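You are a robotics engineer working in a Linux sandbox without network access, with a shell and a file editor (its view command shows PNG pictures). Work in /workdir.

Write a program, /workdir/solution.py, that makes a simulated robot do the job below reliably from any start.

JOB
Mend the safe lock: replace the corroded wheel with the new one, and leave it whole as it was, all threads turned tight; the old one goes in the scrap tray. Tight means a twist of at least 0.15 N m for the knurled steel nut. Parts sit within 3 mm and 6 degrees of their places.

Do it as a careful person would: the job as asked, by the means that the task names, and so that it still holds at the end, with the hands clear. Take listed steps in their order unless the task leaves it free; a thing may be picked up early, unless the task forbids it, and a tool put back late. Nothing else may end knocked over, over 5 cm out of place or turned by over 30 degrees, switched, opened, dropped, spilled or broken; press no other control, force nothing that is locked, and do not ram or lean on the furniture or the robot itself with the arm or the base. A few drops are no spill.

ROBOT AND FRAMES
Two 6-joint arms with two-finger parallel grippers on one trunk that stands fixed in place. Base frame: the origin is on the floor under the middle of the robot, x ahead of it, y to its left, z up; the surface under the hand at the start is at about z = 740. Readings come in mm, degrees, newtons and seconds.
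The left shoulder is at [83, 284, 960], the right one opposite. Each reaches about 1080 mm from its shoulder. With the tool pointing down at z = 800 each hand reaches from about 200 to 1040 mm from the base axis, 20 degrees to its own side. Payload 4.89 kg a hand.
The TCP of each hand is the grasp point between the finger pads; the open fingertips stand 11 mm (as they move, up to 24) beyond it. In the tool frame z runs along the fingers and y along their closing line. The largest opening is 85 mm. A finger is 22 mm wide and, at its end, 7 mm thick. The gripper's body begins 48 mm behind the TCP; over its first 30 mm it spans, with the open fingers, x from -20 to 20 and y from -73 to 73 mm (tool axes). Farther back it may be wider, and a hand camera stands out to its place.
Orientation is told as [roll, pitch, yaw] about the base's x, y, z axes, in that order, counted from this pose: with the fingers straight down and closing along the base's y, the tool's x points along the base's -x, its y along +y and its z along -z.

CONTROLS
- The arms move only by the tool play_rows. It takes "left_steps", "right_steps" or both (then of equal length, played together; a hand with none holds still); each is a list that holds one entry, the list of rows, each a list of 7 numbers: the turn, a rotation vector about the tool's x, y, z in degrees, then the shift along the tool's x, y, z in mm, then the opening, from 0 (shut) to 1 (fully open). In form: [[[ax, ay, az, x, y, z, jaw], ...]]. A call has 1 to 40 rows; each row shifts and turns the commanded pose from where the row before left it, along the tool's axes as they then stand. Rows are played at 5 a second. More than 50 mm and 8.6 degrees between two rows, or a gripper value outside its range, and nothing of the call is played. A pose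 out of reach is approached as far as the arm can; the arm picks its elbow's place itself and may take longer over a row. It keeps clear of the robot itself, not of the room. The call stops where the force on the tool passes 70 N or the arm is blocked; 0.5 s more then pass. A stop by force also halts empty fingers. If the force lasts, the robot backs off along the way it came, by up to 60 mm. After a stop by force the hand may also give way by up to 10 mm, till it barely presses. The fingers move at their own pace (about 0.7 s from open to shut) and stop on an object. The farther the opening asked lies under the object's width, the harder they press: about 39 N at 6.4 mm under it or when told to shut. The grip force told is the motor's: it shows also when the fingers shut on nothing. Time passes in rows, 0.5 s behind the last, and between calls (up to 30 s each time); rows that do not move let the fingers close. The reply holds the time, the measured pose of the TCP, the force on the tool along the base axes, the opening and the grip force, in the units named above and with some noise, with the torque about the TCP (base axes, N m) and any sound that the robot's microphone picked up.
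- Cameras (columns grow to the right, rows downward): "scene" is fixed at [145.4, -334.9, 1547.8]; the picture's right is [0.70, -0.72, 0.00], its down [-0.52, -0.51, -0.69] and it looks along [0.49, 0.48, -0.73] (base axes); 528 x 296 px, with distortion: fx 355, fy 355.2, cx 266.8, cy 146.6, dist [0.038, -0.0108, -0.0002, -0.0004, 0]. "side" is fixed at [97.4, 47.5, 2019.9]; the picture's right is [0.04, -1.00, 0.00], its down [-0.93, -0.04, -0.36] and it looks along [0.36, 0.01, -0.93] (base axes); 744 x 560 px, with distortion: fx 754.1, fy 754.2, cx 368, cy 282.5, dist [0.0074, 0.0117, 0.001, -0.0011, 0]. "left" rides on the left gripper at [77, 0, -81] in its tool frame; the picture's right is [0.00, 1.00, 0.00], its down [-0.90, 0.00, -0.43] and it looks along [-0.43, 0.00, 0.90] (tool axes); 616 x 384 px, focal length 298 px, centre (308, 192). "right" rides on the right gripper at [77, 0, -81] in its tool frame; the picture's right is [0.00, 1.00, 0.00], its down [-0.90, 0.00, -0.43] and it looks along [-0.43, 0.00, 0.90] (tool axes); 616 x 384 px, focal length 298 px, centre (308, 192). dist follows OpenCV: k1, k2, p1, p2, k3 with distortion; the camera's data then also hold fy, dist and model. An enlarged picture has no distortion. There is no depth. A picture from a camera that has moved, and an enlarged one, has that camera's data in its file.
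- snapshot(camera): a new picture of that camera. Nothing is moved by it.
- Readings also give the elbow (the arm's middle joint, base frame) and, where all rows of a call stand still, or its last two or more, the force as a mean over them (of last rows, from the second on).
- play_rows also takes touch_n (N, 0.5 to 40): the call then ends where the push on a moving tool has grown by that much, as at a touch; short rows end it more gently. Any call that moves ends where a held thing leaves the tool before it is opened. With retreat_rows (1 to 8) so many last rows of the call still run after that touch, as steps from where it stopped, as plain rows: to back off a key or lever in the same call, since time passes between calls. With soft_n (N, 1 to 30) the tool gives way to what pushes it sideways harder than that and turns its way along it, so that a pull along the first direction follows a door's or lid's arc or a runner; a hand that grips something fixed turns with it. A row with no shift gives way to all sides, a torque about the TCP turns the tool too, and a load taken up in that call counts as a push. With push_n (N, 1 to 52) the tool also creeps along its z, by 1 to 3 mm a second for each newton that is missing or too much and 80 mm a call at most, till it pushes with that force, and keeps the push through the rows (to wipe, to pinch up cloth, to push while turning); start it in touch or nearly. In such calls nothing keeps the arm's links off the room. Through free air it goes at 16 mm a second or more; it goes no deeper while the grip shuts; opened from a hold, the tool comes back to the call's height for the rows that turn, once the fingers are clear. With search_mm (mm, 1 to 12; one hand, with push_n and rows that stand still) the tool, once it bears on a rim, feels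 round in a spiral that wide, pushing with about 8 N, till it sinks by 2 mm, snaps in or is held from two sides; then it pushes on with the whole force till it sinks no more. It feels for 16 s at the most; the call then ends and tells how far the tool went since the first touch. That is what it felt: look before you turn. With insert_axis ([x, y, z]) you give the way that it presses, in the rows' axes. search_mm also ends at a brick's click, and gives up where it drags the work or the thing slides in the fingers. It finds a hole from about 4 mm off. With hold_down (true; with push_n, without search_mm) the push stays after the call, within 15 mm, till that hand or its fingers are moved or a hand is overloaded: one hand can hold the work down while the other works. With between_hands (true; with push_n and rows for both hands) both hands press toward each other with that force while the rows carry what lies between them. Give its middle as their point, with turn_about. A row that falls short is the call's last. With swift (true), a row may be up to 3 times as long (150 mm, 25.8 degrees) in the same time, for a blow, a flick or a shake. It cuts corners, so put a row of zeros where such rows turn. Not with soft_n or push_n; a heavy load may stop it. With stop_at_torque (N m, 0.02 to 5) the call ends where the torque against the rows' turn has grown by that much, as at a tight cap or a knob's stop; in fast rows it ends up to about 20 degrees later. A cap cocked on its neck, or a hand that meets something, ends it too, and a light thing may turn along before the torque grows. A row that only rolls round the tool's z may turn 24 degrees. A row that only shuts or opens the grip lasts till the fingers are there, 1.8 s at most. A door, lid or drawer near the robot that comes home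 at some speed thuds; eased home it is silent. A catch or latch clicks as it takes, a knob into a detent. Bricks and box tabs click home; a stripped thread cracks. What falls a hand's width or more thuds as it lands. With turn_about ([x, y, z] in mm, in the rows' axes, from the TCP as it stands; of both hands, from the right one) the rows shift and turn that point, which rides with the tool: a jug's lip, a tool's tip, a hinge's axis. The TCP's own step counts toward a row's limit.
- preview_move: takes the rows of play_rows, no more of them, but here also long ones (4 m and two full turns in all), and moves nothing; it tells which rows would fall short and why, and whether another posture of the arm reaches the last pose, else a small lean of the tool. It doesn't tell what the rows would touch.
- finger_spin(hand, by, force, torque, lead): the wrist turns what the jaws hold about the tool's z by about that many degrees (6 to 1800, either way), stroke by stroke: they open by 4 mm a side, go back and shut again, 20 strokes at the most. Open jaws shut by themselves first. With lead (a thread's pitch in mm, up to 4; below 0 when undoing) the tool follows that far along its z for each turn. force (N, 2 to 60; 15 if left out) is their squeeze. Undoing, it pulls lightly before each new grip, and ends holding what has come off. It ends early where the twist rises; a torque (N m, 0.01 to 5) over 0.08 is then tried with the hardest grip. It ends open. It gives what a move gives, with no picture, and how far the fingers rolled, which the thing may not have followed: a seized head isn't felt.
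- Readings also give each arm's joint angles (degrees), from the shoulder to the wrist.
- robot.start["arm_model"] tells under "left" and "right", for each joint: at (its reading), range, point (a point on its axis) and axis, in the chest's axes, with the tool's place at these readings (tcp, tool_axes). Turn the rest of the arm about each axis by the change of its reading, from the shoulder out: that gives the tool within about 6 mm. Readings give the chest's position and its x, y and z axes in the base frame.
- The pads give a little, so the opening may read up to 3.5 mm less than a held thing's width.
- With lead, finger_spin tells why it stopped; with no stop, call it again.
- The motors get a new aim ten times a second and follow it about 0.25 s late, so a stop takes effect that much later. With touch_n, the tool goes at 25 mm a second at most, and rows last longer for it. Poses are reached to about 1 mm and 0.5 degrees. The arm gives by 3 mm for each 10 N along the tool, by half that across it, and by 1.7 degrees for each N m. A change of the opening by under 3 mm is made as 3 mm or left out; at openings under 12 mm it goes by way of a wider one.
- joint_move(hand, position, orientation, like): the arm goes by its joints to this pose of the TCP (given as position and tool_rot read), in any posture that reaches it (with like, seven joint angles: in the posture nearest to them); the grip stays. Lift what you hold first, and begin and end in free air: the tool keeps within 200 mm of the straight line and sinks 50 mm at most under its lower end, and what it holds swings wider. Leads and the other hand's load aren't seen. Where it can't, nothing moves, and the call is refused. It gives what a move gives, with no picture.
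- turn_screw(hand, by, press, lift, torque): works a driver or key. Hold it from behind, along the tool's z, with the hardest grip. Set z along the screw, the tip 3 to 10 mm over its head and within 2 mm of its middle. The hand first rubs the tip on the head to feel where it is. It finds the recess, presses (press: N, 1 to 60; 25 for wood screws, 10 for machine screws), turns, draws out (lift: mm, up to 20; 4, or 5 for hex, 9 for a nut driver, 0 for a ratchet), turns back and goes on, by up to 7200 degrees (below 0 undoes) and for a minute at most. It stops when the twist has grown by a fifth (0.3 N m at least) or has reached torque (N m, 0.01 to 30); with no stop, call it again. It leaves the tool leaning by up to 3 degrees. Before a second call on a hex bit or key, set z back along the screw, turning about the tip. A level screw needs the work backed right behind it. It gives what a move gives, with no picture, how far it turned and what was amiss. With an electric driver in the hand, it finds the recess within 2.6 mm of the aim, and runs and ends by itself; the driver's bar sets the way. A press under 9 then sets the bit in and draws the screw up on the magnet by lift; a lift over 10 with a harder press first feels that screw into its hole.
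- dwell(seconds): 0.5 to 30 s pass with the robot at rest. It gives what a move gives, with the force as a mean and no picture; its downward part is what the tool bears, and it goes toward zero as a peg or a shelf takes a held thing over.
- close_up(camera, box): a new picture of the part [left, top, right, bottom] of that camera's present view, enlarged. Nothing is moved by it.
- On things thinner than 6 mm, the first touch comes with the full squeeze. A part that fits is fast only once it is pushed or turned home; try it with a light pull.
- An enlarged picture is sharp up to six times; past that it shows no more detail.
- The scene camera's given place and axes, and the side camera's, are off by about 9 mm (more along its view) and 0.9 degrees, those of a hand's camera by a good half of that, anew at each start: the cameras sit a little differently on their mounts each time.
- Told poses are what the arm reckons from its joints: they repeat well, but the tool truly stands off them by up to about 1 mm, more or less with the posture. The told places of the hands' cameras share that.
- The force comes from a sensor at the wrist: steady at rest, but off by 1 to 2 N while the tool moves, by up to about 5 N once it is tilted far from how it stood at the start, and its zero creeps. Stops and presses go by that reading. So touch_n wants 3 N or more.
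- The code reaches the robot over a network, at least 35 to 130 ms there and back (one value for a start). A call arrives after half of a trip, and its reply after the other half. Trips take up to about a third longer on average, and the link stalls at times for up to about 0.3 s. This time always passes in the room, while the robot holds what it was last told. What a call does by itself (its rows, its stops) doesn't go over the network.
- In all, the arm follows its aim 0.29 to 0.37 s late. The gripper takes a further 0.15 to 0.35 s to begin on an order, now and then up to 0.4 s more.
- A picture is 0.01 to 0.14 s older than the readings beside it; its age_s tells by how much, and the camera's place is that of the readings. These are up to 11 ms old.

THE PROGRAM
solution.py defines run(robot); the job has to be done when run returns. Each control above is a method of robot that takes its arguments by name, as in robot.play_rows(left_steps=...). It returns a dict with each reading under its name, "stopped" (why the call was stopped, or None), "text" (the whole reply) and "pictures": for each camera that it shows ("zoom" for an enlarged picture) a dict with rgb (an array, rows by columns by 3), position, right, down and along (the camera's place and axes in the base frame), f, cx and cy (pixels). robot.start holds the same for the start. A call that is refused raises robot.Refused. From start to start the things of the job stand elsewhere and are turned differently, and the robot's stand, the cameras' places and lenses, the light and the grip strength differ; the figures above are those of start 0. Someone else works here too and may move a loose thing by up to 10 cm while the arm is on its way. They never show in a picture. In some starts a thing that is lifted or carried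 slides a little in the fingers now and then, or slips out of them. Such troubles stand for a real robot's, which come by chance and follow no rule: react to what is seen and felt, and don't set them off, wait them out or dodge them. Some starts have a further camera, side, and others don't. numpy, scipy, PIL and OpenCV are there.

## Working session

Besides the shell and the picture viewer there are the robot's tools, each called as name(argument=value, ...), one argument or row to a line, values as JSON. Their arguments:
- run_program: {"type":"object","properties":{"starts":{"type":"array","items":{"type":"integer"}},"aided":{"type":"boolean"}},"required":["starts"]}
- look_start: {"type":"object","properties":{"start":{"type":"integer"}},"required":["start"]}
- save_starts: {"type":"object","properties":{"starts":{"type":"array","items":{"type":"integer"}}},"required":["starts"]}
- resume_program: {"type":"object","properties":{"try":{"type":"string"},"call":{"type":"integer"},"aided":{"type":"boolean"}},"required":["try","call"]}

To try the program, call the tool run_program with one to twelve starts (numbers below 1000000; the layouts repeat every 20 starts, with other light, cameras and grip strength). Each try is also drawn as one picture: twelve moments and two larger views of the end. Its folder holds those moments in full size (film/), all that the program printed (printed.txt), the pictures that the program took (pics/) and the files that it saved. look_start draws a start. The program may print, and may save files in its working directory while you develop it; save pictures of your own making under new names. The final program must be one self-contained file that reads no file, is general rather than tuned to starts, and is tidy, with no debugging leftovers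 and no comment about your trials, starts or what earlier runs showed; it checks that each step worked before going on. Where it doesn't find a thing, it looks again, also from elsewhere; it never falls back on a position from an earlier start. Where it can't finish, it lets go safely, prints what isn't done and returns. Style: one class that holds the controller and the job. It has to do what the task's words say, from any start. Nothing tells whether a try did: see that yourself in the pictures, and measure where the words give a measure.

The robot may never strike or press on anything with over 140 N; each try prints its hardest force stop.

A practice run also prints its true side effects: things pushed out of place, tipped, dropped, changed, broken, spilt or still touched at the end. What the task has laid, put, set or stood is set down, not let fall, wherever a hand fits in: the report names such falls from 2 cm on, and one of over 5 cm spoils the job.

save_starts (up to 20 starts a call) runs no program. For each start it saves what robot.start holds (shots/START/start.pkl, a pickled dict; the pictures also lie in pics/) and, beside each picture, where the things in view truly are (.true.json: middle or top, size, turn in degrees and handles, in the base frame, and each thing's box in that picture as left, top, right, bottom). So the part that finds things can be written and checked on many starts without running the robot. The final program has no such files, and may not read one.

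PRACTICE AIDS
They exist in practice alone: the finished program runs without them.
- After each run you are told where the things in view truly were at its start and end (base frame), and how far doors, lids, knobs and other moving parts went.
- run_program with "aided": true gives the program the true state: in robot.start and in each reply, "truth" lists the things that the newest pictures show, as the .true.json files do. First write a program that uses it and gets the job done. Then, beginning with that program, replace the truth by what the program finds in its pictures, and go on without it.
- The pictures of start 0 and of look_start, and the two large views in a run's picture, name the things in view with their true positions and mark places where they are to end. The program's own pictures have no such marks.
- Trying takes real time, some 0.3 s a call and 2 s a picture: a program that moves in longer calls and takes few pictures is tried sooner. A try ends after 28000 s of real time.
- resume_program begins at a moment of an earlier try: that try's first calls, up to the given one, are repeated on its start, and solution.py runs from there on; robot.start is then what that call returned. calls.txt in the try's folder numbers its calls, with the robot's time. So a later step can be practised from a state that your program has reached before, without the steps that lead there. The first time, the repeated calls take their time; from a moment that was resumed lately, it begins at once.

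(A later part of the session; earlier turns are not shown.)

```bash
cd /workdir && cat build.sh && wc -l dev/*.py && cat dev/a_geom.py dev/b_shapes.py
```

```text
cd /workdir/dev
cat a_geom.py > /tmp/s.py; printf '\n' >> /tmp/s.py; cat b_shapes.py >> /tmp/s.py; printf '\n' >> /tmp/s.py; cat c_vis.py d_ctrl.py >> /tmp/s.py
cp /tmp/s.py final.py
cat /tmp/s.py "$@" > ../solution.py
   172 dev/a_geom.py
   181 dev/aided.py
   140 dev/b_shapes.py
   274 dev/c_vis.py
    26 dev/common.py
   719 dev/d_ctrl.py
    69 dev/e_dev.py
    15 dev/ed.py
  1307 dev/final.py
    17 dev/m1.py
     9 dev/mm.py
    28 dev/pshapes.py
    19 dev/t1.py
    52 dev/t2.py
    16 dev/t3.py
    10 dev/t4.py
    14 dev/t5.py
    25 dev/t6.py
    12 dev/t7.py
    25 dev/v0.py
  3130 total
"""Mend the safe lock: open it, swap the corroded wheel for the new one, close it again.

Lengths are in mm, angles in degrees; a pose is a 4 x 4 matrix. Things are found by
fitting models of their edges to the pictures of the hand cameras.
"""
from types import SimpleNamespace

import cv2
import numpy as np
from scipy import ndimage, optimize
from scipy.spatial.transform import Rotation

UP = np.array([0.0, 0.0, 1.0])


# ---------------------------------------------------------------- geometry

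def frame(place=(0, 0, 0), yaw=0.0, pitch=0.0, roll=0.0):
    pose = np.eye(4)
    pose[:3, :3] = Rotation.from_euler("xyz", [roll, pitch, yaw], degrees=True).as_matrix()
    pose[:3, 3] = place
    return pose


def twist(step):
    """The pose made of a shift and a rotation vector."""
    pose = np.eye(4)
    pose[:3, :3] = Rotation.from_rotvec(step[3:], degrees=True).as_matrix()
    pose[:3, 3] = step[:3]
    return pose


def step_between(first, second):
    """Shift and rotation vector that lead from one pose to another, in the first's axes."""
    change = np.linalg.inv(first) @ second
    return np.r_[change[:3, 3], Rotation.from_matrix(change[:3, :3]).as_rotvec(degrees=True)]


def between(first, second, pace):
    """Poses on the straight way to the second, at most pace and a row's turn apart."""
    step = step_between(first, second)
    count = 1 + int(max(np.linalg.norm(step[:3]) / pace, np.linalg.norm(step[3:]) / 8.3))
    return [first @ twist(step * (k + 1) / count) for k in range(count)]


def apply(pose, points):
    return np.asarray(points, float) @ pose[:3, :3].T + pose[:3, 3]


def moved_to(pose, place):
    pose = pose.copy()
    pose[:3, 3] = place
    return pose


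def raised(pose, height):
    return moved_to(pose, pose[:3, 3] + height * UP)


def unit(vectors):
    return vectors / np.maximum(np.linalg.norm(vectors, axis=-1, keepdims=True), 1e-9)


def wrapped(angle):
    return (angle + 180.0) % 360.0 - 180.0


def yaw_of(pose):
    """Heading, taken from the y axis, so that it serves for parts and tools alike."""
    return np.degrees(np.arctan2(-pose[0, 1], pose[1, 1]))


def tilt_of(pose):
    return np.degrees(np.arccos(np.clip(pose[2, 2], -1, 1)))


# ---------------------------------------------------------------- edge models

def circle(radius, x=0.0, y=0.0, corners=None, span=(0, 360)):
    count = corners or int(12 + 2.5 * radius)
    angles = np.radians(np.linspace(*span, count, endpoint=span != (0, 360)))
    return np.c_[x + radius * np.cos(angles), y + radius * np.sin(angles)]


def oblong(x0, x1, y0, y1, radius=0.0):
    if not radius:
        return np.array([[x1, y1], [x0, y1], [x0, y0], [x1, y0]], float)
    centres = oblong(x0 + radius, x1 - radius, y0 + radius, y1 - radius)
    return np.vstack([circle(radius, x, y, 4, (90 * k, 90 * k + 90))
                      for k, (x, y) in enumerate(centres)])


def model(points=(), tangents=(), solids=(), rods=()):
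    """Edge points with their directions, convex solids that hide them, and round rods."""
    return SimpleNamespace(points=np.reshape(points, (-1, 3)), solids=list(solids),
                           tangents=np.reshape(tangents, (-1, 3)), rods=list(rods))


def joined(*models):
    return model(np.vstack([m.points for m in models]), np.vstack([m.tangents for m in models]),
                 [s for m in models for s in m.solids], [r for m in models for r in m.rods])


def placed(shape, pose):
    back = np.linalg.inv(pose)
    return model(apply(pose, shape.points), shape.tangents @ pose[:3, :3].T,
                 [planes @ back for planes in shape.solids],
                 [(apply(pose, axis), radius) for axis, radius in shape.rods])


def edge(outline, z, spacing=2.6, closed=True):
    """Edge points along a level outline."""
    corners = np.c_[outline, np.full(len(outline), z)]
    ends = np.roll(corners, -1, axis=0)[:None if closed else -1]
    points, tangents = [], []
    for a, b in zip(corners, ends):
        count = 1 + int(np.linalg.norm(b - a) / spacing)
        points += [a + (b - a) * (k + 0.5) / count for k in range(count)]
        tangents += [unit(b - a)] * count
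    return model(points, tangents)


def solid(outline, z0, z1):
    """A convex prism over a counter-clockwise outline, as the planes that bound it."""
    outline = np.array(outline, float)
    along = unit(np.roll(outline, -1, axis=0) - outline)
    out = np.c_[along[:, 1], -along[:, 0]]
    sides = np.c_[out, np.zeros(len(out)), -(out * outline).sum(1)]
    return model(solids=[np.vstack([sides, [0, 0, 1, -z1], [0, 0, -1, z0]])])


def rod(radius, z0, z1, x=0.0, y=0.0, spacing=2.6):
    """An upright cylinder; its two side edges depend on where it is seen from."""
    heights = np.linspace(z0, z1, 4 + int((z1 - z0) / spacing))[1:-1]
    axis = np.array([[x, y, z] for z in heights])
    return joined(solid(circle(radius, x, y, 20), z0, z1), model(rods=[(axis, radius)]))


def inside(point, solids):
    return any((planes @ [*point, 1]).max() < 0 for planes in solids)


def hidden(points, eye, solids):
    """Which points have a solid between them and the eye."""
    result = np.zeros(len(points), bool)
    for planes in solids:
        here = points @ planes[:, :3].T + planes[:, 3] + 0.3
        there = eye @ planes[:, :3].T + planes[:, 3] + 0.3
        crossing = here / (here - there + 1e-12)
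        enter = np.where(here > there, crossing, 0).max(1).clip(0)
        leave = np.where(here <= there, crossing, 1).min(1).clip(None, 1)
        result |= enter < leave
    return result


def visible_edges(shape, eye, screens=()):
    """The edge points that the eye sees, and the way across each edge as it sees it."""
    points, tangents = [shape.points], [shape.tangents]
    for axis, radius in shape.rods:
        along = unit(axis[-1] - axis[0])
        toward = eye - axis[0] - along * ((eye - axis[0]) @ along)
        share = radius / max(np.linalg.norm(toward), radius)
        side = np.cross(along, unit(toward)) * np.sqrt(1 - share ** 2)
        for sign in (1, -1):
            points.append(axis + radius * (share * unit(toward) + sign * side))
            tangents.append(np.tile(along, (len(axis), 1)))
    points = np.vstack(points)
    across = np.cross(unit(points - eye), np.vstack(tangents))
    keep = np.linalg.norm(across, axis=1) > 0.25
    keep &= ~hidden(points, eye, [*shape.solids, *screens])
    return points[keep], unit(across[keep])


# ---------------------------------------------------------------- the things of the job
# Each has its origin in its underside. The lock's bolt points along -y.

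STUDS = ((-27, -42), (27, 42))
POST = (0, 14)
PINS = (16, -32)
WHEEL_NOTCH = ((25.8, -2.95), (19.5, -2.95), (19.5, 2.95), (25.8, 2.95))
CAM_NOTCH = ((24.8, -7.8), (19.1, -3.1), (19.1, 2.0), (25.9, 2.0))
KNOB_TOP = 76.0
TRAY_FLOOR = 3.5
TINTS = {(170, 170, 165): "steel", (235, 222, 195): "steel", (200, 158, 65): "brass",
         (255, 235, 155): "brass", (120, 84, 64): "rust", (50, 85, 170): "blue",
         (210, 60, 52): "red"}


def lock_shape():
    pieces = [edge(oblong(-47.6, 47.6, -64.6, 64.6, 5), 11.7),
              edge(oblong(-48, 48, -65, 65, 5), 0.4), solid(oblong(-48, 48, -65, 65, 5), 0, 11.9),
              rod(5, 15, 51, *POST), edge(circle(3.3, *POST, 20), 55)]
    for outline, top in ((oblong(-33.4, 33.4, -48.4, 48.4), 15), (oblong(-11, 11, -62, -20), 26.3),
                         (oblong(10, 22, -44, -20), 45.6)):
        pieces += [edge(outline, top), solid(outline, 12, top)]
    for stud in STUDS:
        pieces += [rod(4.5, 15, 58, *stud), edge(circle(4.5, *stud, 12), 59.5),
                   rod(3, 59, 68, *stud), edge(circle(2.1, *stud, 16), 71)]
    for y in (PINS[1] - 6, PINS[1] + 6):
        pieces += [rod(2, 46, 54, PINS[0], y, 1.3), edge(circle(1.1, PINS[0], y, 10), 56.8)]
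    return joined(*pieces)


def cover_shape():
    wall = oblong(-37.85, 37.85, -52.85, 52.85, 3)
    return joined(edge(wall, 49.6), edge(wall, 0), solid(wall, 0, 49.8), rod(12, 50, 62.7),
                  *[edge(circle(radius), z) for radius, z in ((12, 50), (12, 62.7), (11, 64))],
                  *[edge(circle(3.7, *stud), 50) for stud in STUDS])


def nut_shape():
    rings = ((10.4, 13), (3.8, 13), (10.8, 4), (6.3, 0), (3.6, 0))
    return joined(*[edge(circle(radius), z) for radius, z in rings], rod(6.3, 0, 3.5),
                  rod(10.9, 4, 12.4, spacing=1.3), solid(circle(10.4, corners=12), 12, 13))


def notch_shape(corners):
    return joined(*[edge(np.array(corners), z, 1.1, False) for z in (0.15, 3.35)],
                  solid(circle(26, corners=24), 0, 3.5))


def wheel_shape(notch):
    last, first = (np.degrees(np.arctan2(y, x)) for x, y in (notch[0], notch[-1]))
    rim = circle(25.95, span=(first, 360 + last))
    rings = ((12.93, 8.8), (13, 3.5), (5.45, 8.9), (5.45, 0.1))
    return joined(*[edge(rim, z, closed=False) for z in (0.2, 3.3)], notch_shape(notch),
                  *[edge(circle(radius), z) for radius, z in rings], rod(13, 3.5, 9))


def arm_shape():
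    outline = np.array([[4.5, -13], [6.1, -11.4], [6.1, 38.8], [5.1, 39.8], [-0.45, 39.8],
                        [-1.45, 38.8], [-1.45, 33.1], [-6.9, 30.8], [-6.9, 25.8], [-1.45, 22.7],
                        [-1.45, 12.8], [-4.3, 12.8], [-5.9, 11.2], [-5.9, -11.4], [-4.3, -13]])
    outline -= [0.1, 0]
    return joined(edge(outline, 7.7, 1.6), edge(outline, 0.25, 1.6),
                  *[edge(circle(2.35, 0, y), z) for y in (-6, 6) for z in (0.2, 7.8)],
                  solid(oblong(-6, 6, -13, 12.8, 2), 0, 7.9), solid(outline[6:10], 0, 7.9),
                  solid(oblong(-1.55, 6, 10, 39.8), 0, 7.9))


def tray_shape():
    outside = oblong(-59.8, 59.8, -49.9, 49.9, 10)
    walls = ((57, 60, -44, 44), (-60, -57, -44, 44), (-54, 54, 47, 50), (-54, 54, -50, -47))
    return joined(edge(outside, 23.3), edge(oblong(-57, 57, -47, 47, 8), 23.7, 5),
                  edge(outside, 1.5, 5), solid(outside, 0, TRAY_FLOOR),
                  *[solid(oblong(*wall), 0, 23.3) for wall in walls])


def finger_length(opening):
    """How far the fingertips stand beyond the TCP."""
    return np.interp(opening, [0, 24.5, 40.3, 56.5, 70.6, 85], [24.2, 24.2, 22.7, 19.9, 16.2, 11])


def gripper_shape(opening):
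    """The hand, with z from the TCP toward the wrist and the camera on the -x side."""
    tip, gap = -finger_length(opening), opening / 2
    finger = joined(solid(oblong(-12, 12, gap - 0.3, gap + 8.5), tip - 1, tip + 38),
                    solid(oblong(-9, 9, gap + 7, gap + 17), tip + 7, tip + 45),
                    solid(oblong(-15, 15, gap + 1, gap + 26), tip + 36, 60))
    return joined(finger, placed(finger, frame(yaw=180)), solid(oblong(-21, 21, -73, 73), 40, 80))


def hand_shape(opening):
    return joined(gripper_shape(opening), solid(oblong(-102, -55, -24, 24), 68, 115),
                  solid(circle(42, corners=8), 75, 170), solid(circle(62, corners=8), 170, 305))


def new_thing(name, shape, period=360, tint=None, patch=None, notch=None, seat=None, **more):
    """Period is the turn after which it looks the same; patch holds points of its tint."""
    middle = (shape.points.min(0) + shape.points.max(0)) / 2
    radius = np.linalg.norm((shape.points - middle)[:, :2], axis=1).max()
    return SimpleNamespace(name=name, shape=shape, period=period, tint=tint, patch=patch,
                           notch=notch, seat=seat, middle=middle, radius=radius, pose=None,
                           seated=False, **more)


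def new_tray():
    return new_thing("scrap tray", tray_shape(), period=180, tint="red",
                     patch=edge(oblong(-48, 48, -38, 38), 15).points)


def new_part(name, shape, seat, grip, width, rise, pinch, threaded=False, **more):
    """A part of the lock.

    It comes free when lifted from its seat by rise. The hand takes it from the top at the
    pose grip, where it is width wide. To be turned over it is taken at pinch: a point and
    the width there.
    """
    return new_thing(name, shape, seat=frame(seat), grip=grip, width=width, rise=rise,
                     pinch=pinch, threaded=threaded, misses=0, **more)


def new_nut(stud):
    return new_part("nut", nut_shape(), [*stud, 62], frame([0, 0, 26.5]), 22, 10,
                    ([0, 0, 8.5], 22), period=0, threaded=True)


def new_cover():
    return new_part("cover", cover_shape(), [0, 0, 12], frame([0, 0, 76]), 24, 60,
                    ([0, 0, 63], 24), period=180)


def new_arm():
    return new_part("drop arm", arm_shape(), [*PINS, 45.6], frame([0, 0, 25.7], -90), 12, 12,
                    ([2, 13.4, 4], 53), tint="blue",
                    patch=edge(oblong(1, 3, 10, 36), 4).points)


def new_wheel(name, level, tint="brass", notch=WHEEL_NOTCH):
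    return new_part(name, wheel_shape(notch), [*POST, 15 + 9 * level], frame([0, 0, 28.2]), 26,
                    41 - 9 * level, ([0, 0, 1.75], 52), tint=tint, notch=notch_shape(notch),
                    patch=edge(circle(22), 1.75).points)
```

```bash
cd /workdir && cat dev/c_vis.py
```

```text
# ---------------------------------------------------------------- pictures

def make_view(picture, mount, table, screens=()):
    """A picture, its camera's pose corrected for the mount, and the solids that block it."""
    told = np.eye(4)
    axes = np.column_stack([picture[key] for key in ("right", "down", "along")])
    told[:3, :3] = Rotation.from_matrix(axes).as_matrix()
    told[:3, 3] = picture["position"] - table * UP
    rgb = np.asarray(picture["rgb"], np.float32)
    return SimpleNamespace(rgb=rgb, told=told, pose=told @ mount, focal=picture["f"],
                           centre=np.array([picture["cx"], picture["cy"]]) - 0.5,
                           screens=list(screens), slopes={})


def project(view, points):
    local = (points - view.pose[:3, 3]) @ view.pose[:3, :3]
    return view.focal * local[..., :2] / np.maximum(local[..., 2:], 1.0) + view.centre


def in_picture(view, points, border=2):
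    pixels = project(view, points)
    size = np.array(view.rgb.shape[1::-1])
    return ((pixels >= border) & (pixels <= size - 1 - border)).all(-1)


def box_around(view, points, margin=14.0):
    """The part of the picture, of its own proportions, that holds these points."""
    size = np.array(view.rgb.shape[1::-1])
    pixels = project(view, points)
    margin *= view.focal / np.linalg.norm(points.mean(0) - view.pose[:3, 3])
    span = size * np.clip(((np.ptp(pixels, axis=0) + 2 * margin) / size).max(), 1 / 6, 0.98)
    corner = np.clip((pixels.min(0) + pixels.max(0) - span) / 2, 0, size - span)
    return [int(value) for value in (*corner, *(corner + span))]


def sample(image, pixels):
    pixels = pixels.astype(np.float32)
    return cv2.remap(image, pixels[..., 0], pixels[..., 1], cv2.INTER_LINEAR,
                     borderMode=cv2.BORDER_REPLICATE)


def gradients(rgb, blur):
    """Colour gradients along columns and rows, and the size of those that are mere grain."""
    image = cv2.GaussianBlur(np.log(rgb + 40), (0, 0), blur)
    gx, gy = (cv2.Sobel(image, cv2.CV_32F, *way, scale=blur / 8) for way in ((1, 0), (0, 1)))
    size = np.sqrt((gx ** 2 + gy ** 2).sum(-1))[::3, ::3]
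    return gx, gy, 2 * np.median(size) + 0.006


def edge_offsets(view, shape, reach):
    """For each visible model edge point: how far off the picture's edge is, and how clear."""
    eye = view.pose[:3, 3]
    points, across = visible_edges(shape, eye, view.screens)
    keep = in_picture(view, points)
    points, across = points[keep], across[keep]
    if len(points) == 0:
        return points, across, np.zeros(0), np.zeros(0)
    pixel = np.median((points - eye) @ view.pose[:3, 2]) / view.focal
    reach = max(reach, 1.1 * pixel)
    blur = 1.0 if reach < 5 * pixel else 2.0
    if blur not in view.slopes:
        view.slopes[blur] = gradients(view.rgb, blur)
    gx, gy, grain = view.slopes[blur]
    count = int(np.clip(2.5 * reach / (0.6 * blur * pixel), 4, 40))
    offsets = np.linspace(-2.5 * reach, 2.5 * reach, 2 * count + 1)
    pixels = project(view, points[:, None] + offsets[:, None] * across[:, None])
    nx, ny = unit(pixels[:, -1] - pixels[:, 0]).T[:, :, None, None]
    gx, gy = sample(gx, pixels), sample(gy, pixels)
    slope = np.sqrt(((gx * nx + gy * ny) ** 2).sum(-1))
    askew = ((gx * ny - gy * nx) ** 2).sum(-1)[:, 1:-1]
    before, peak, after = slope[:, :-2], slope[:, 1:-1], slope[:, 2:]
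    fraction = 0.5 * (after - before) / np.maximum(2 * peak - before - after, 1e-9)
    where = offsets[1:-1] + np.clip(fraction, -0.5, 0.5) * (offsets[1] - offsets[0])
    clear = ((peak >= before) & (peak > after)) * peak ** 2 / (peak ** 2 + 6 * askew + grain ** 2)
    clear = clear * np.exp(-0.5 * (where / reach) ** 2)
    vote = clear ** 2 * np.sqrt(peak)
    return points, across, (vote * where).sum(1) / (vote.sum(1) + 1e-12), clear.max(1)


def leverage(points, across, pose):
    """How far each edge point moves across its edge for a small step in the pose's axes."""
    arms = np.radians(np.cross(points - pose[:3, 3], across))
    return np.c_[across @ pose[:3, :3], arms @ pose[:3, :3]]


def likeness(view, shape, pose, least=0.25, reach=0.35):
    """How well the picture confirms the model's visible edges; least of them should show."""
    clear = edge_offsets(view, placed(shape, pose), reach)[3]
    return clear.sum() / max(len(clear), least * len(shape.points))


def fit(views, shape, pose, slack, axes=None, doubt=2.0):
    """Refine a pose. Slack tells how freely it may shift along and turn about the axes."""
    axes = np.eye(4) if axes is None else axes
    slack = np.array(slack, float)
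    total = np.zeros(6)
    middle = shape.points.mean(0)
    for reach in np.geomspace(doubt, 0.22, 6 + int(2 * doubt)):
        here = placed(shape, pose)
        found = [edge_offsets(view, here, reach) for view in views]
        points, across, offset, clear = (np.concatenate(column) for column in zip(*found))
        pivot = moved_to(axes, apply(pose, middle))
        rows = leverage(points, across, pivot) * slack
        weighted = rows.T * clear / (2 * reach) ** 2
        step = np.linalg.solve(weighted @ rows + np.eye(6), weighted @ offset - total)
        total += step
        pose = pivot @ twist(step * slack) @ np.linalg.inv(pivot) @ pose
    return pose


def fit_mount(views, shape, poses):
    """The camera's mount error and the level pose of a thing that it saw from several sides."""
    marks = []
    for view, pose in zip(views, poses):
        points, across, offset, clear = edge_offsets(view, placed(shape, pose), 0.3)
        back = np.linalg.inv(view.pose)
        marks.append((apply(np.linalg.inv(pose), points), across @ back[:3, :3].T,
                      apply(back, points + offset[:, None] * across), clear))
    start = np.r_[np.zeros(6), poses[0][:3, 3], yaw_of(poses[0])]

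    def misfit(x):
        pose = frame(x[6:9], x[9])
        result = [x[:6] / [8, 8, 8, 1, 1, 1]]
        for view, (points, across, seen, clear) in zip(views, marks):
            local = apply(np.linalg.inv(view.told @ twist(x[:6])) @ pose, points)
            result.append(((local - seen) * across).sum(1) * clear)
        return np.concatenate(result)

    best = optimize.least_squares(misfit, start).x
    return twist(best[:6]), frame(best[6:9], best[9])


def top_view(view, centre, half, height, cell):
    """The picture laid onto a level plane: its colours, where they are valid, and the places."""
    ticks = np.arange(-int(half / cell), int(half / cell) + 1) * cell
    x, y = np.meshgrid(centre[0] + ticks, centre[1] + ticks)
    places = np.dstack([x, y, np.full_like(x, height)])
    pixels = cell * view.focal / np.linalg.norm(np.r_[centre[:2], height] - view.pose[:3, 3])
    colours = sample(cv2.GaussianBlur(view.rgb, (0, 0), 0.1 + 0.35 * pixels),
                     project(view, places))
    sparse = places[::4, ::4]
    covered = hidden(sparse.reshape(-1, 3), view.pose[:3, 3], view.screens)
    covered = np.kron(covered.reshape(sparse.shape[:2]), np.ones((4, 4), bool))
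    return colours, in_picture(view, places) & ~covered[:len(x), :len(x)], places


def candidates(view, shape, guesses, radius, cell, known=None):
    """Slide the model sideways from each guess, past known edges; the best poses come first."""
    eye = view.pose[:3, 3]
    centre = np.mean([apply(guess, shape.points.mean(0)) for guess in guesses], axis=0)

    def outline(model):
        points, across = visible_edges(model, eye)
        rays = points - eye
        flat = eye[:2] + rays[:, :2] * (centre[2] - eye[2]) / rays[:, 2:] - centre[:2]
        return np.round(flat / cell).astype(int), unit(across[:, :2])

    outlines = [outline(placed(shape, guess)) for guess in guesses]
    play = int(radius / cell) + 1
    extent = min(max(np.abs(cells).max() for cells, _ in outlines), int(130 / cell))
    colours, valid, _ = top_view(view, centre, (extent + play + 0.5) * cell, centre[2], cell)
    if known:
        cells = outline(known)[0]
        column, row = (cells[np.abs(cells).max(1) <= extent + play] + extent + play).T
        valid[row, column] = False
        valid = ndimage.minimum_filter(valid, 3)
    gx, gy, grain = gradients(colours, 0.7)
    xx, yy, xy = (gx * gx).sum(-1), (gy * gy).sum(-1), (gx * gy).sum(-1)
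    scale = valid / (xx + yy + (grain + 0.004) ** 2)
    field = np.dstack([(xx - yy) * scale, 2 * xy * scale]).astype(np.float32)
    found = []
    for guess, (cells, normals) in zip(guesses, outlines):
        keep = (np.abs(cells) <= extent).all(1)
        (column, row), (nx, ny) = (cells[keep] + extent).T, normals[keep].T
        stencil = np.zeros((2 * extent + 1, 2 * extent + 1, 2), np.float32)
        np.add.at(stencil, (row, column), np.c_[nx * nx - ny * ny, 2 * nx * ny])
        match = cv2.matchTemplate(field, stencil, cv2.TM_CCORR) / len(cells)
        _, best, _, spot = cv2.minMaxLoc(match)
        found.append((best, frame([*((np.array(spot) - play) * cell), 0]) @ guess))
    return [pose for _, pose in sorted(found, key=lambda entry: -entry[0])]


def tint_of(view, patch, pose):
    """The name of the colour that the picture shows at these points of a thing."""
    points = apply(pose, patch)
    points = points[in_picture(view, points) & ~hidden(points, view.pose[:3, 3], view.screens)]
    if len(points) == 0:
        return None
    colour = unit(np.median(sample(view.rgb, project(view, points)[None])[0], axis=0))
    return TINTS[max(TINTS, key=lambda tint: unit(np.array(tint)) @ colour)]


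def turned_to_notch(view, notch, pose):
    """Spin a wheel's pose till its notch meets the picture's, if that shows clearly."""
    spins = np.arange(-180, 180, 3)
    scores = [likeness(view, notch, pose @ frame(yaw=spin), 0.5, 0.6) for spin in spins]
    scores += 0.15 * (np.abs(spins) < 10)
    return pose @ frame(yaw=spins[scores.argmax()] if scores.max() > 0.55 else 0)


def recognise(view, thing, guesses, radius, slack, axes=None, known=None, least=0.25):
    """The thing's likeness and pose, within the radius of one of the guessed poses.

    Where it is sought among known things, it must show its tint and not lie inside them.
    """
    cell = np.clip(thing.radius / 22, 0.9, 2)
    poses = candidates(view, thing.shape, guesses, radius, cell, known)[:3 + len(guesses) // 100]
    poses = [fit([view], thing.shape, pose, slack, axes, 1.5 + thing.radius / 30) for pose in poses]
    if known:
        poses = [pose for pose in poses if not inside(apply(pose, thing.middle), known.solids)
                 and (not thing.tint or tint_of(view, thing.patch, pose) == thing.tint)]
    if not poses:
        return 0.0, None
    pose = max(poses, key=lambda pose: likeness(view, thing.shape, pose, least))
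    if thing.notch:
        pose = fit([view], thing.shape, turned_to_notch(view, thing.notch, pose), slack, axes, 0.7)
    return likeness(view, thing.shape, pose, least), pose


def clutter(view, centre):
    """Places on the table, which of them the picture shows bare, and which taken."""
    colours, valid, places = top_view(view, centre, 420, 0, 3.0)
    gx, gy, _ = gradients(colours, 0.7)
    hues = unit(cv2.GaussianBlur(colours, (0, 0), 1))
    strange = np.linalg.norm(hues - np.median(hues[valid], axis=0), axis=-1) > 0.08
    taken = strange | ((gx ** 2 + gy ** 2).sum(-1) > 0.06 ** 2)
    return places, valid & ~taken, ndimage.binary_erosion(valid, iterations=6) & taken


def spins_of(thing, step):
    return range(0, thing.period, step) if thing.period and not thing.notch else [0]


def hiding_places(thing, view, centre, near, known):
    """Spots worth a closer look: the best match, small things, then whatever is near."""
    guesses = [frame(centre + height * UP, spin)
               for spin in spins_of(thing, 6) for height in (0, 17)]
    eye = view.pose[:3, 3]
    best = apply(candidates(view, thing.shape, guesses, 330, 2.0, known)[0], thing.middle)
    spots = [eye + (best - eye) * eye[2] / (eye[2] - best[2])]
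    places, _, taken = clutter(view, centre)
    labels = ndimage.label(ndimage.binary_dilation(taken))[0][taken]
    area = 9 * np.bincount(labels)[labels]
    places = places[taken]
    odd_size = (area < thing.radius ** 2) | (area > 5 * (thing.radius + 10) ** 2)
    places = places[np.argsort(np.linalg.norm(places - near, axis=1) + 200 * odd_size)]
    while len(places) and len(spots) < 12:
        spots.append(places[np.abs(places - places[0]).max(1) < 40].mean(0))
        places = places[np.abs(places - spots[-1]).max(1) > 42]
    return spots


def lying_poses(thing, spot, eye, tumbled):
    """The ways in which a thing may lie on the line of sight to a spot of the table."""
    turns = [frame(yaw=spin) for spin in spins_of(thing, 6)]
    heights = [-8, 0, 8]
    if thing.seat is not None:
        heights = [0, 17, 40, 62]
        turns += [turn @ frame(pitch=180) for turn in turns]
        if not thing.notch:
            turns += [frame(yaw=yaw, pitch=pitch) for yaw in range(0, 360, 10)
                      for pitch in ((-90, 90) if thing.period else (90,))]
        if tumbled or thing.notch:
            turns += [frame(yaw=yaw, pitch=tilt) @ frame(yaw=spin - yaw)
                      for spin in spins_of(thing, 15) for yaw in range(0, 360, 45)
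                      for tilt in (20, 45, 135, 160)]
    poses = []
    for turn in turns:
        turn = turn @ frame(-thing.middle)
        lowest = apply(turn, thing.shape.points)[:, 2].min()
        poses += [frame(spot + (eye - spot) * (height - lowest) / eye[2]) @ turn
                  for height in heights]
    return poses
```

```bash
cd /workdir && sed -n 1,420p dev/d_ctrl.py
```

```text
# ---------------------------------------------------------------- the job

TABLE = 740.0  # nominal; each hand feels for the true height, and z is counted from there
WIDE_OPEN = 85.0
WRIST_OFFSET = 127.0
WRIST_SWING = 163.0
ARM_LENGTH = 785.0
PITCH = 1.0
THREAD_LENGTH = 6.5
TIGHT = 0.25
ATTEMPTS = 8
SEEN = 0.5
LEVEL = (6, 6, 0.4, 0.15, 0.15, 4)
UPRIGHT = (8, 8, 8, 0.5, 0.5, 4)
LOOSE = (6, 6, 6, 10, 10, 10)
PINCHED = (3, 1, 3, 0.7, 8, 8)


class Setback(Exception):
    """A step did not work out."""


class LockMender:
    """The controller of the two arms, and the job that it does with them."""

    def __init__(self, robot):
        self.robot = robot
        self.readings = dict(robot.start)
        self.hands = [self.new_hand("left", 1), self.new_hand("right", -1)]
        self.hand = self.hands[0]
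        self.load = None
        self.held = None
        self.spots = None
        self.room = None

        self.body = lock_shape()
        self.nuts = [new_nut(stud) for stud in STUDS]
        self.cover = new_cover()
        self.arm = new_arm()
        self.cam = new_wheel("drive cam", 3, "steel", CAM_NOTCH)
        self.wheels = [new_wheel("wheel", level) for level in (2, 1, 0)]
        self.spare = new_wheel("new wheel", 2)
        self.parts = [*self.nuts, self.cover, self.arm, self.cam, *self.wheels, self.spare]
        self.lock = new_thing("lock", self.body, period=180)
        self.tray = new_tray()
        for part in self.parts:
            self.set_seated(part, part is not self.spare)

    def new_hand(self, side, sign):
        chest = np.array(self.readings["chest axes"]).T
        shoulder = chest @ self.readings["arm_model"][side]["point"][0]
        self.hand = SimpleNamespace(side=side, sign=sign, table=TABLE, mount=np.eye(4),
                                    shoulder=shoulder + self.readings["chest position"],
                                    opening=WIDE_OPEN)
        self.hand.aim = self.tool()
        self.hand.lens = make_view(self.readings["pictures"][side], np.eye(4), TABLE)
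        self.hand.camera = np.linalg.inv(self.tool()) @ self.hand.lens.told
        return self.hand

    # ------------------------------------------------------------ readings and moves

    def call(self, control, **arguments):
        try:
            reply = getattr(self.robot, control)(**arguments)
        except self.robot.Refused as refusal:
            raise Setback(f"{control} was refused: {refusal}") from refusal
        self.readings.update(reply)
        return reply

    def reading(self, name):
        return np.array(self.readings[f"{self.hand.side}_{name}"], float)

    def tool(self):
        """The hand's measured pose, with its z toward the wrist."""
        roll, pitch, yaw = self.reading("tool_rot")
        return frame(self.reading("position") - self.hand.table * UP, yaw, pitch, roll)

    def play(self, poses, opening=None, **options):
        """Play one row for each pose; tell whether something stopped them."""
        hand = self.hand
        hand.opening = hand.opening if opening is None else opening
        for first in range(0, len(poses), 40):
            start, rows = hand.aim, []
            for pose in poses[first:first + 40]:
                step = np.round(step_between(hand.aim, pose) * [-1, 1, -1, -1, 1, -1], 4).tolist()
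                rows.append([*step[3:], *step[:3], hand.opening / WIDE_OPEN])
                hand.aim = pose
            stopped = self.call("play_rows", **{f"{hand.side}_steps": [rows]}, **options)["stopped"]
            self.track_aim(start, stopped, options)
            if self.load and self.reading("gripper_width") < 5:
                part = self.load
                self.let_go(part.width + 12)
                raise Setback(f"the {part.name} slipped out of the fingers")
            if stopped:
                return True
        return False

    def track_aim(self, start, stopped, options):
        """Keep the estimate of the commanded pose, from which the next row counts."""
        aim, tool = self.hand.aim, self.tool()
        if stopped and "touch_n" in options:
            way = unit(aim[:3, 3] - start[:3, 3])
            aim = moved_to(aim, aim[:3, 3] + way * (way @ (tool[:3, 3] - aim[:3, 3])))
        error = step_between(aim, tool)
        adrift = np.abs(error).max() > 2.5 or "measured" in (stopped or "")
        self.hand.aim = tool if adrift or "search_mm" in options else aim @ twist(0.3 * error)

    def move(self, goal, opening=None, pace=30.0, **options):
        return self.play(between(self.hand.aim, goal, pace), opening, **options)

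    def lift(self, height, pace=8.0, **options):
        return self.move(raised(self.hand.aim, height), pace=pace, **options)

    def jaws(self, opening):
        self.play([self.hand.aim], opening)

    def let_go(self, opening):
        if self.load:
            self.load.pose = self.pose_of(self.load)
            self.load = None
        self.jaws(opening)
        self.hand.aim = self.tool()

    def bearing(self, place):
        """The hand's heading at this place when its wrist is in the middle of its range."""
        x, y = (place[:2] - self.hand.shoulder[:2])
        aside = np.arcsin(min(WRIST_OFFSET / np.hypot(x, y), 1))
        return np.degrees(np.arctan2(y, x) + self.hand.sign * aside)

    def winding(self, pose):
        """How far the wrist is wound from the middle of its range at this pose."""
        return wrapped(yaw_of(pose) - self.bearing(pose[:3, 3]))

    def overreach(self, pose):
        """How much farther from the shoulder this pose lies than the arm reaches."""
        x, y, z = apply(pose, [0, 0, 242]) + TABLE * UP - self.hand.shoulder
        return np.hypot(np.sqrt(abs(x * x + y * y - WRIST_OFFSET ** 2)) - 100, z) - ARM_LENGTH

    def can_reach(self, pose):
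        return abs(self.winding(pose)) < WRIST_SWING and self.overreach(pose) < 15

    def travel(self, goal, opening=None):
        """Go to a pose over all that is in the way; a load is carried no higher than need be."""
        if np.abs(step_between(self.hand.aim, goal)).max() < 1.5 and opening == self.hand.opening:
            return
        ends = []
        for pose in (self.hand.aim, goal):
            roll, pitch, yaw = Rotation.from_matrix(pose[:3, :3]).as_euler("xyz", degrees=True)
            bearing = self.bearing(pose[:3, 3])
            ends.append([*pose[:3, 3], bearing + wrapped(yaw - bearing), pitch, roll])
        change = np.subtract(*ends)
        count = 2 + int(max(np.linalg.norm(change[:2]) / 30, np.abs(change[3:]).sum() / 8))
        way = [frame(stop[:3], *stop[3:]) for stop in np.linspace(*ends, count)]
        if np.abs(change[[0, 1, 3, 4, 5]]).max() > 6:
            obstacles = self.surroundings().points
            way = [raised(pose, self.headroom(pose, obstacles)) for pose in way]
        way = [self.hand.aim, way[0], *way, way[-1], goal]
        self.play([pose for a, b in zip(way, way[1:]) for pose in between(a, b, 35)], opening)
        if np.abs(step_between(goal, self.tool())).max() > 5:
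            raise Setback(f"the {self.hand.side} hand did not get to where it was sent")

    def headroom(self, pose, obstacles):
        """How much higher than this pose the hand has to pass."""
        points = apply(pose, [[x, 0, -finger_length(0)] for x in (-11, 11)])
        floor = 90.0
        if self.load and tilt_of(pose) < 35:
            points = np.vstack([points, apply(pose @ self.held, self.load.shape.points)])
            reach = max(np.linalg.norm(points[:, :2] - pose[:2, 3], axis=1).max(), 35) + 22
            near = np.linalg.norm(obstacles[:, :2] - pose[:2, 3], axis=1) < reach
            floor = obstacles[near, 2].max(initial=24) + 8
        return max(floor - points[:, 2].min(), 0)

    def rest(self):
        self.travel(frame([560, 420 * self.hand.sign, 320]), WIDE_OPEN)

    def use(self, hand):
        if hand is not self.hand:
            self.rest()
            self.hand = hand

    def use_nearest(self, *poses):
        """Work with the hand that reaches these poses best."""
        def stretch(hand):
            distance = max(np.linalg.norm(pose[:2, 3] - hand.shoulder[:2]) for pose in poses)
            return distance - 60 * (hand is self.hand)
        self.use(min(self.hands, key=stretch))

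    # ------------------------------------------------------------ what lies where

    def set_seated(self, part, seated):
        if part.seated and not seated:
            part.pose = self.pose_of(part)
        part.seated = seated
        shown = [*self.nuts, self.cover] if self.cover.seated else self.parts
        self.lock.shape = joined(self.body, *[placed(p.shape, p.seat) for p in shown if p.seated])

    def pose_of(self, thing):
        if thing is self.load:
            return self.tool() @ self.held
        if thing.seated and self.lock.pose is not None:
            return self.lock.pose @ thing.seat
        return thing.pose

    def surroundings(self, but=None):
        """One model of all known things but this one and the load."""
        things = [thing for thing in (self.lock, self.tray, *self.parts)
                  if thing is not self.load and thing is not but
                  and not (thing.seated and but is self.lock)]
        return joined(model(), *[
            placed(self.body if thing is self.lock else thing.shape, self.pose_of(thing))
            for thing in things if self.pose_of(thing) is not None])

    def crowding(self, pose, opening, obstacles):
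        """How many of these points the hand would come down on."""
        below = pose[:3, 3] - 1e5 * UP
        return hidden(obstacles, below, placed(hand_shape(opening), pose).solids).sum()

    # ------------------------------------------------------------ looking

    def look(self, points=None):
        """A picture from the hand's camera: all of it, or enlarged around these points."""
        hand = self.hand
        if points is None:
            picture = self.call("snapshot", camera=hand.side)["pictures"][hand.side]
        else:
            hand.lens.pose = self.tool() @ hand.camera @ hand.mount
            box = box_around(hand.lens, points)
            picture = self.call("close_up", camera=hand.side, box=box)["pictures"]["zoom"]
        fingers = placed(gripper_shape(self.reading("gripper_width")), self.tool())
        return make_view(picture, hand.mount, hand.table, fingers.solids)

    def face(self, target, distance, heading=0.0, pitch=10.0, aside=0.0):
        """Bring the empty hand's camera to bear on a point, as well as the arm reaches."""
        sight = apply(self.hand.camera, [aside, -0.1 * distance, distance])
        goal = frame(target, heading, pitch) @ frame(-sight)
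        inward = unit((self.hand.shoulder - target) * [1, 1, 0])
        self.travel(frame(1.2 * max(self.overreach(goal), 0) * inward) @ goal, WIDE_OPEN)

    def survey(self):
        """Find the lock, set both hands by it, and map the bare table before it."""
        self.use(self.hands[1])
        self.search(self.lock, np.array([620.0, 0, 0]))
        for hand in reversed(self.hands):
            self.use(hand)
            self.calibrate()
        lock = self.lock.pose[:3, 3]
        self.face(lock - [170, 0, 0], 420)
        places, bare, _ = clutter(self.look(), lock - [170, 0, 0])
        room = 3.0 * ndimage.distance_transform_edt(bare)[::4, ::4]
        places = places[::4, ::4]
        keep = (room > 35) & (places[..., 0] < lock[0] - 80)
        self.spots, self.room = places[keep], room[keep]
        self.search(self.spare, lock)
        self.search(self.tray, lock)

    def calibrate(self):
        """Learn how the hand's camera sits, and how high the table is, from the shut lock."""
        hand, lock = self.hand, self.lock
        views, poses = [], []
        for heading, pitch, aside in ((125, 0, 40), (50, 25, -40), (0, -12, 40), (-50, 25, 40),
                                      (-125, 0, -40)):
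            target = apply(lock.pose, [0, 0, 50])
            self.face(target, 200, self.bearing(target) + heading, pitch, aside)
            view = self.look(apply(lock.pose, 1.25 * lock.shape.points))
            guesses = [raised(lock.pose, height) for height in range(-16, 17, 4)]
            score, pose = recognise(view, lock, guesses, 30, UPRIGHT)
            if score > SEEN:
                views.append(view)
                poses.append(pose)
        if len(views) < 4:
            raise Setback(f"the {hand.side} camera did not make out the lock")
        for _ in range(2):
            hand.mount, lock.pose = fit_mount(views, lock.shape, poses)
            for view in views:
                view.pose = view.told @ hand.mount
            poses = [fit([view], lock.shape, lock.pose, (2, 2, 2, 0.5, 0.5, 1)) for view in views]
        knob = frame(lock.pose[:3, 3] * [1, 1, 0] + (KNOB_TOP + finger_length(0)) * UP)
        self.travel(raised(knob, lock.pose[2, 3] + 8), 0)
        if not self.lift(-16, 1.0, touch_n=4):
            raise Setback("the cover's knob was not felt")
        hand.table += self.tool()[2, 3] - knob[2, 3]
        hand.aim = moved_to(hand.aim, [*hand.aim[:2, 3], knob[2, 3]])
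        lock.pose = raised(lock.pose, -lock.pose[2, 3])

    def search(self, thing, near):
        """Look for a thing all over the table, from several places, and note where it is."""
        known = self.surroundings(thing)
        slack = UPRIGHT if thing.seat is None else LOOSE
        for attempt, (x, y, heading) in enumerate(((-30, 0, 0), (0, 60, -90), (0, -60, 90),
                                                   (-220, 0, 0), (-60, 250, 0), (-60, -250, 0))):
            centre = np.array([max(near[0] + x, 330), near[1] + y, 0])
            self.use_nearest(frame(centre))
            self.face(centre, 400, heading)
            for spot in hiding_places(thing, self.look(), centre, near * [1, 1, 0], known):
                self.face(centre, 400, heading)
                view = self.look(spot + edge(circle(thing.radius + 40), 0).points)
                guesses = lying_poses(thing, spot, view.pose[:3, 3], tumbled=attempt > 0)
                score, pose = recognise(view, thing, guesses, 45, slack, known=known)
                if score < SEEN:
                    continue
                middle = apply(pose, thing.middle)
                self.face(np.maximum(middle, [-np.inf, -np.inf, 0]), 400,
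                          90 if view.pose[1, 3] > middle[1] else -90, 5)
                second = self.look(apply(pose, thing.shape.points))
                second.screens += known.solids
                pose = fit([view, second], thing.shape, pose, slack)
                if min(likeness(each, thing.shape, pose) for each in (view, second)) > SEEN:
                    thing.pose = self.steadied(thing, pose)
                    return
        raise Setback(f"the {thing.name} was not found")

    def steadied(self, thing, pose):
        """Of the poses that look the same, the one nearest to the thing's last."""
        last = self.pose_of(thing)
        last = np.eye(4) if last is None else last
        change = last[:3, :3].T @ pose[:3, :3]
        spin = np.degrees(np.arctan2(change[0, 1] - change[1, 0], change[0, 0] + change[1, 1]))
        return pose @ frame(yaw=thing.period * round(spin / thing.period) if thing.period else spin)

    def see(self, thing):
        """The pose of a thing that is in view about where it is expected, or None."""
        expected = self.pose_of(thing)
        view = self.look(apply(expected, thing.shape.points))
        guesses, slack, axes, least = [expected], LEVEL, None, 0.25
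        if thing is self.load:
            slack, axes = PINCHED, self.tool()
            pivot = axes @ frame([0, 0, -20])
            guesses = [pivot @ frame([0, 0, sag], pitch=pitch) @ np.linalg.inv(pivot) @ expected
                       for sag in (0, -4) for pitch in (0, -8, 8, -18, 18)]
        elif thing.seat is not None:
            slack = LOOSE
            view.screens += self.surroundings(thing).solids
            guesses = [raised(expected, height) @ frame(yaw=yaw)
                       for height in (0, -4, 4) for yaw in (0, -8, 8)]
        elif self.load:
            view.screens += placed(self.load.shape, self.pose_of(self.load)).solids
            least = 0.05
        score, pose = recognise(view, thing, guesses, 12, slack, axes, least=least)
        return self.steadied(thing, pose) if score > SEEN else None

    def update(self, thing):
        """Look at a thing and note where it is; tell whether it was seen."""
        pose = self.see(thing)
        if pose is not None and thing is self.load:
            self.held = np.linalg.inv(self.tool()) @ pose
        elif pose is not None:
            thing.pose = pose
        return pose is not None

    def locate(self, thing):
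        """Look at the lock or the tray with the hand empty, and search if it has gone."""
        self.face(apply(thing.pose, thing.middle), 200, pitch=0)
        if not self.update(thing):
            self.search(thing, thing.pose[:3, 3])
            self.face(apply(thing.pose, thing.middle), 200, 40, 0)
            if not self.update(thing):
                raise Setback(f"the {thing.name} could not be made out")

    def sits_right(self, part):
        """Look whether a part sits in its place; if not, it counts as loose."""
        self.locate(self.lock)
        pose = self.see(part)
        if pose is not None:
            error = step_between(self.pose_of(part), pose)
            if np.linalg.norm(error[:3]) < 2.5 and np.linalg.norm(error[3:]) < 3.5:
                return True
        self.set_seated(part, False)
        part.pose = part.pose if pose is None else pose
        return False

    # ------------------------------------------------------------ taking and setting down

    def grasps(self, part):
        """Hand poses that take the part as it lies, with its width there; the best first."""
        pose = self.pose_of(part)
        if tilt_of(pose) < 40:
            spins = (0, 180) if part is self.arm else (0, 20, -20, 180, 45, -45, 135, -135, 90, -90)
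            options = [(pose @ frame(yaw=spin) @ part.grip, part.width) for spin in spins]
        else:
            point, width = part.pinch
            if part is self.arm:
                axes = [pose[:3, 1]]
            elif tilt_of(pose) > 168:
                axes = [frame(yaw=yaw)[:3, 1] for yaw in (0, 45, -45, 90)]
            else:
                axes = [unit(np.cross(UP, pose[:3, 2]))]
            options = []
            for lean in (-33, 0, 20):
                for axis in (*axes, *np.negative(axes)):
                    over = frame(apply(pose, point), np.degrees(np.arctan2(-axis[0], axis[1])),
                                 roll=np.degrees(np.arcsin(axis[2])))
                    if lean == 0 or over[:3, 0] @ pose[:3, 2] < 0.25:
                        back = frame([0, 0, finger_length(width) - 5])
                        options.append((over @ frame(pitch=lean) @ back, width))
        obstacles = self.surroundings(part).points
        options = [option for option in options if self.can_reach(option[0])]
        if not options:
            raise Setback(f"the {part.name} lies out of reach")
        return sorted(options, key=lambda o: self.crowding(o[0], o[1] + 7, obstacles) // 6)

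    def approach(self, part):
        """Bring the open fingers around a part, looking at it on the way; give its width."""
        for _ in range(5):
            options = self.grasps(part)
            grasp, width = options[part.misses // 2 % len(options)]
            self.travel(grasp @ frame([0, 0, 28]), width + 9)
            expected = self.pose_of(part)
            if part.seated:
                if not self.update(self.lock):
                    self.locate(self.lock)
                    continue
            elif not self.update(part):
                self.search(part, expected[:3, 3])
                continue
            grasp = self.pose_of(part) @ np.linalg.inv(expected) @ grasp
            if np.abs(step_between(expected, self.pose_of(part))).max() < 6:
                self.move(grasp @ frame([0, 0, 17]))
                if self.move(grasp, pace=2.5, touch_n=4):
```

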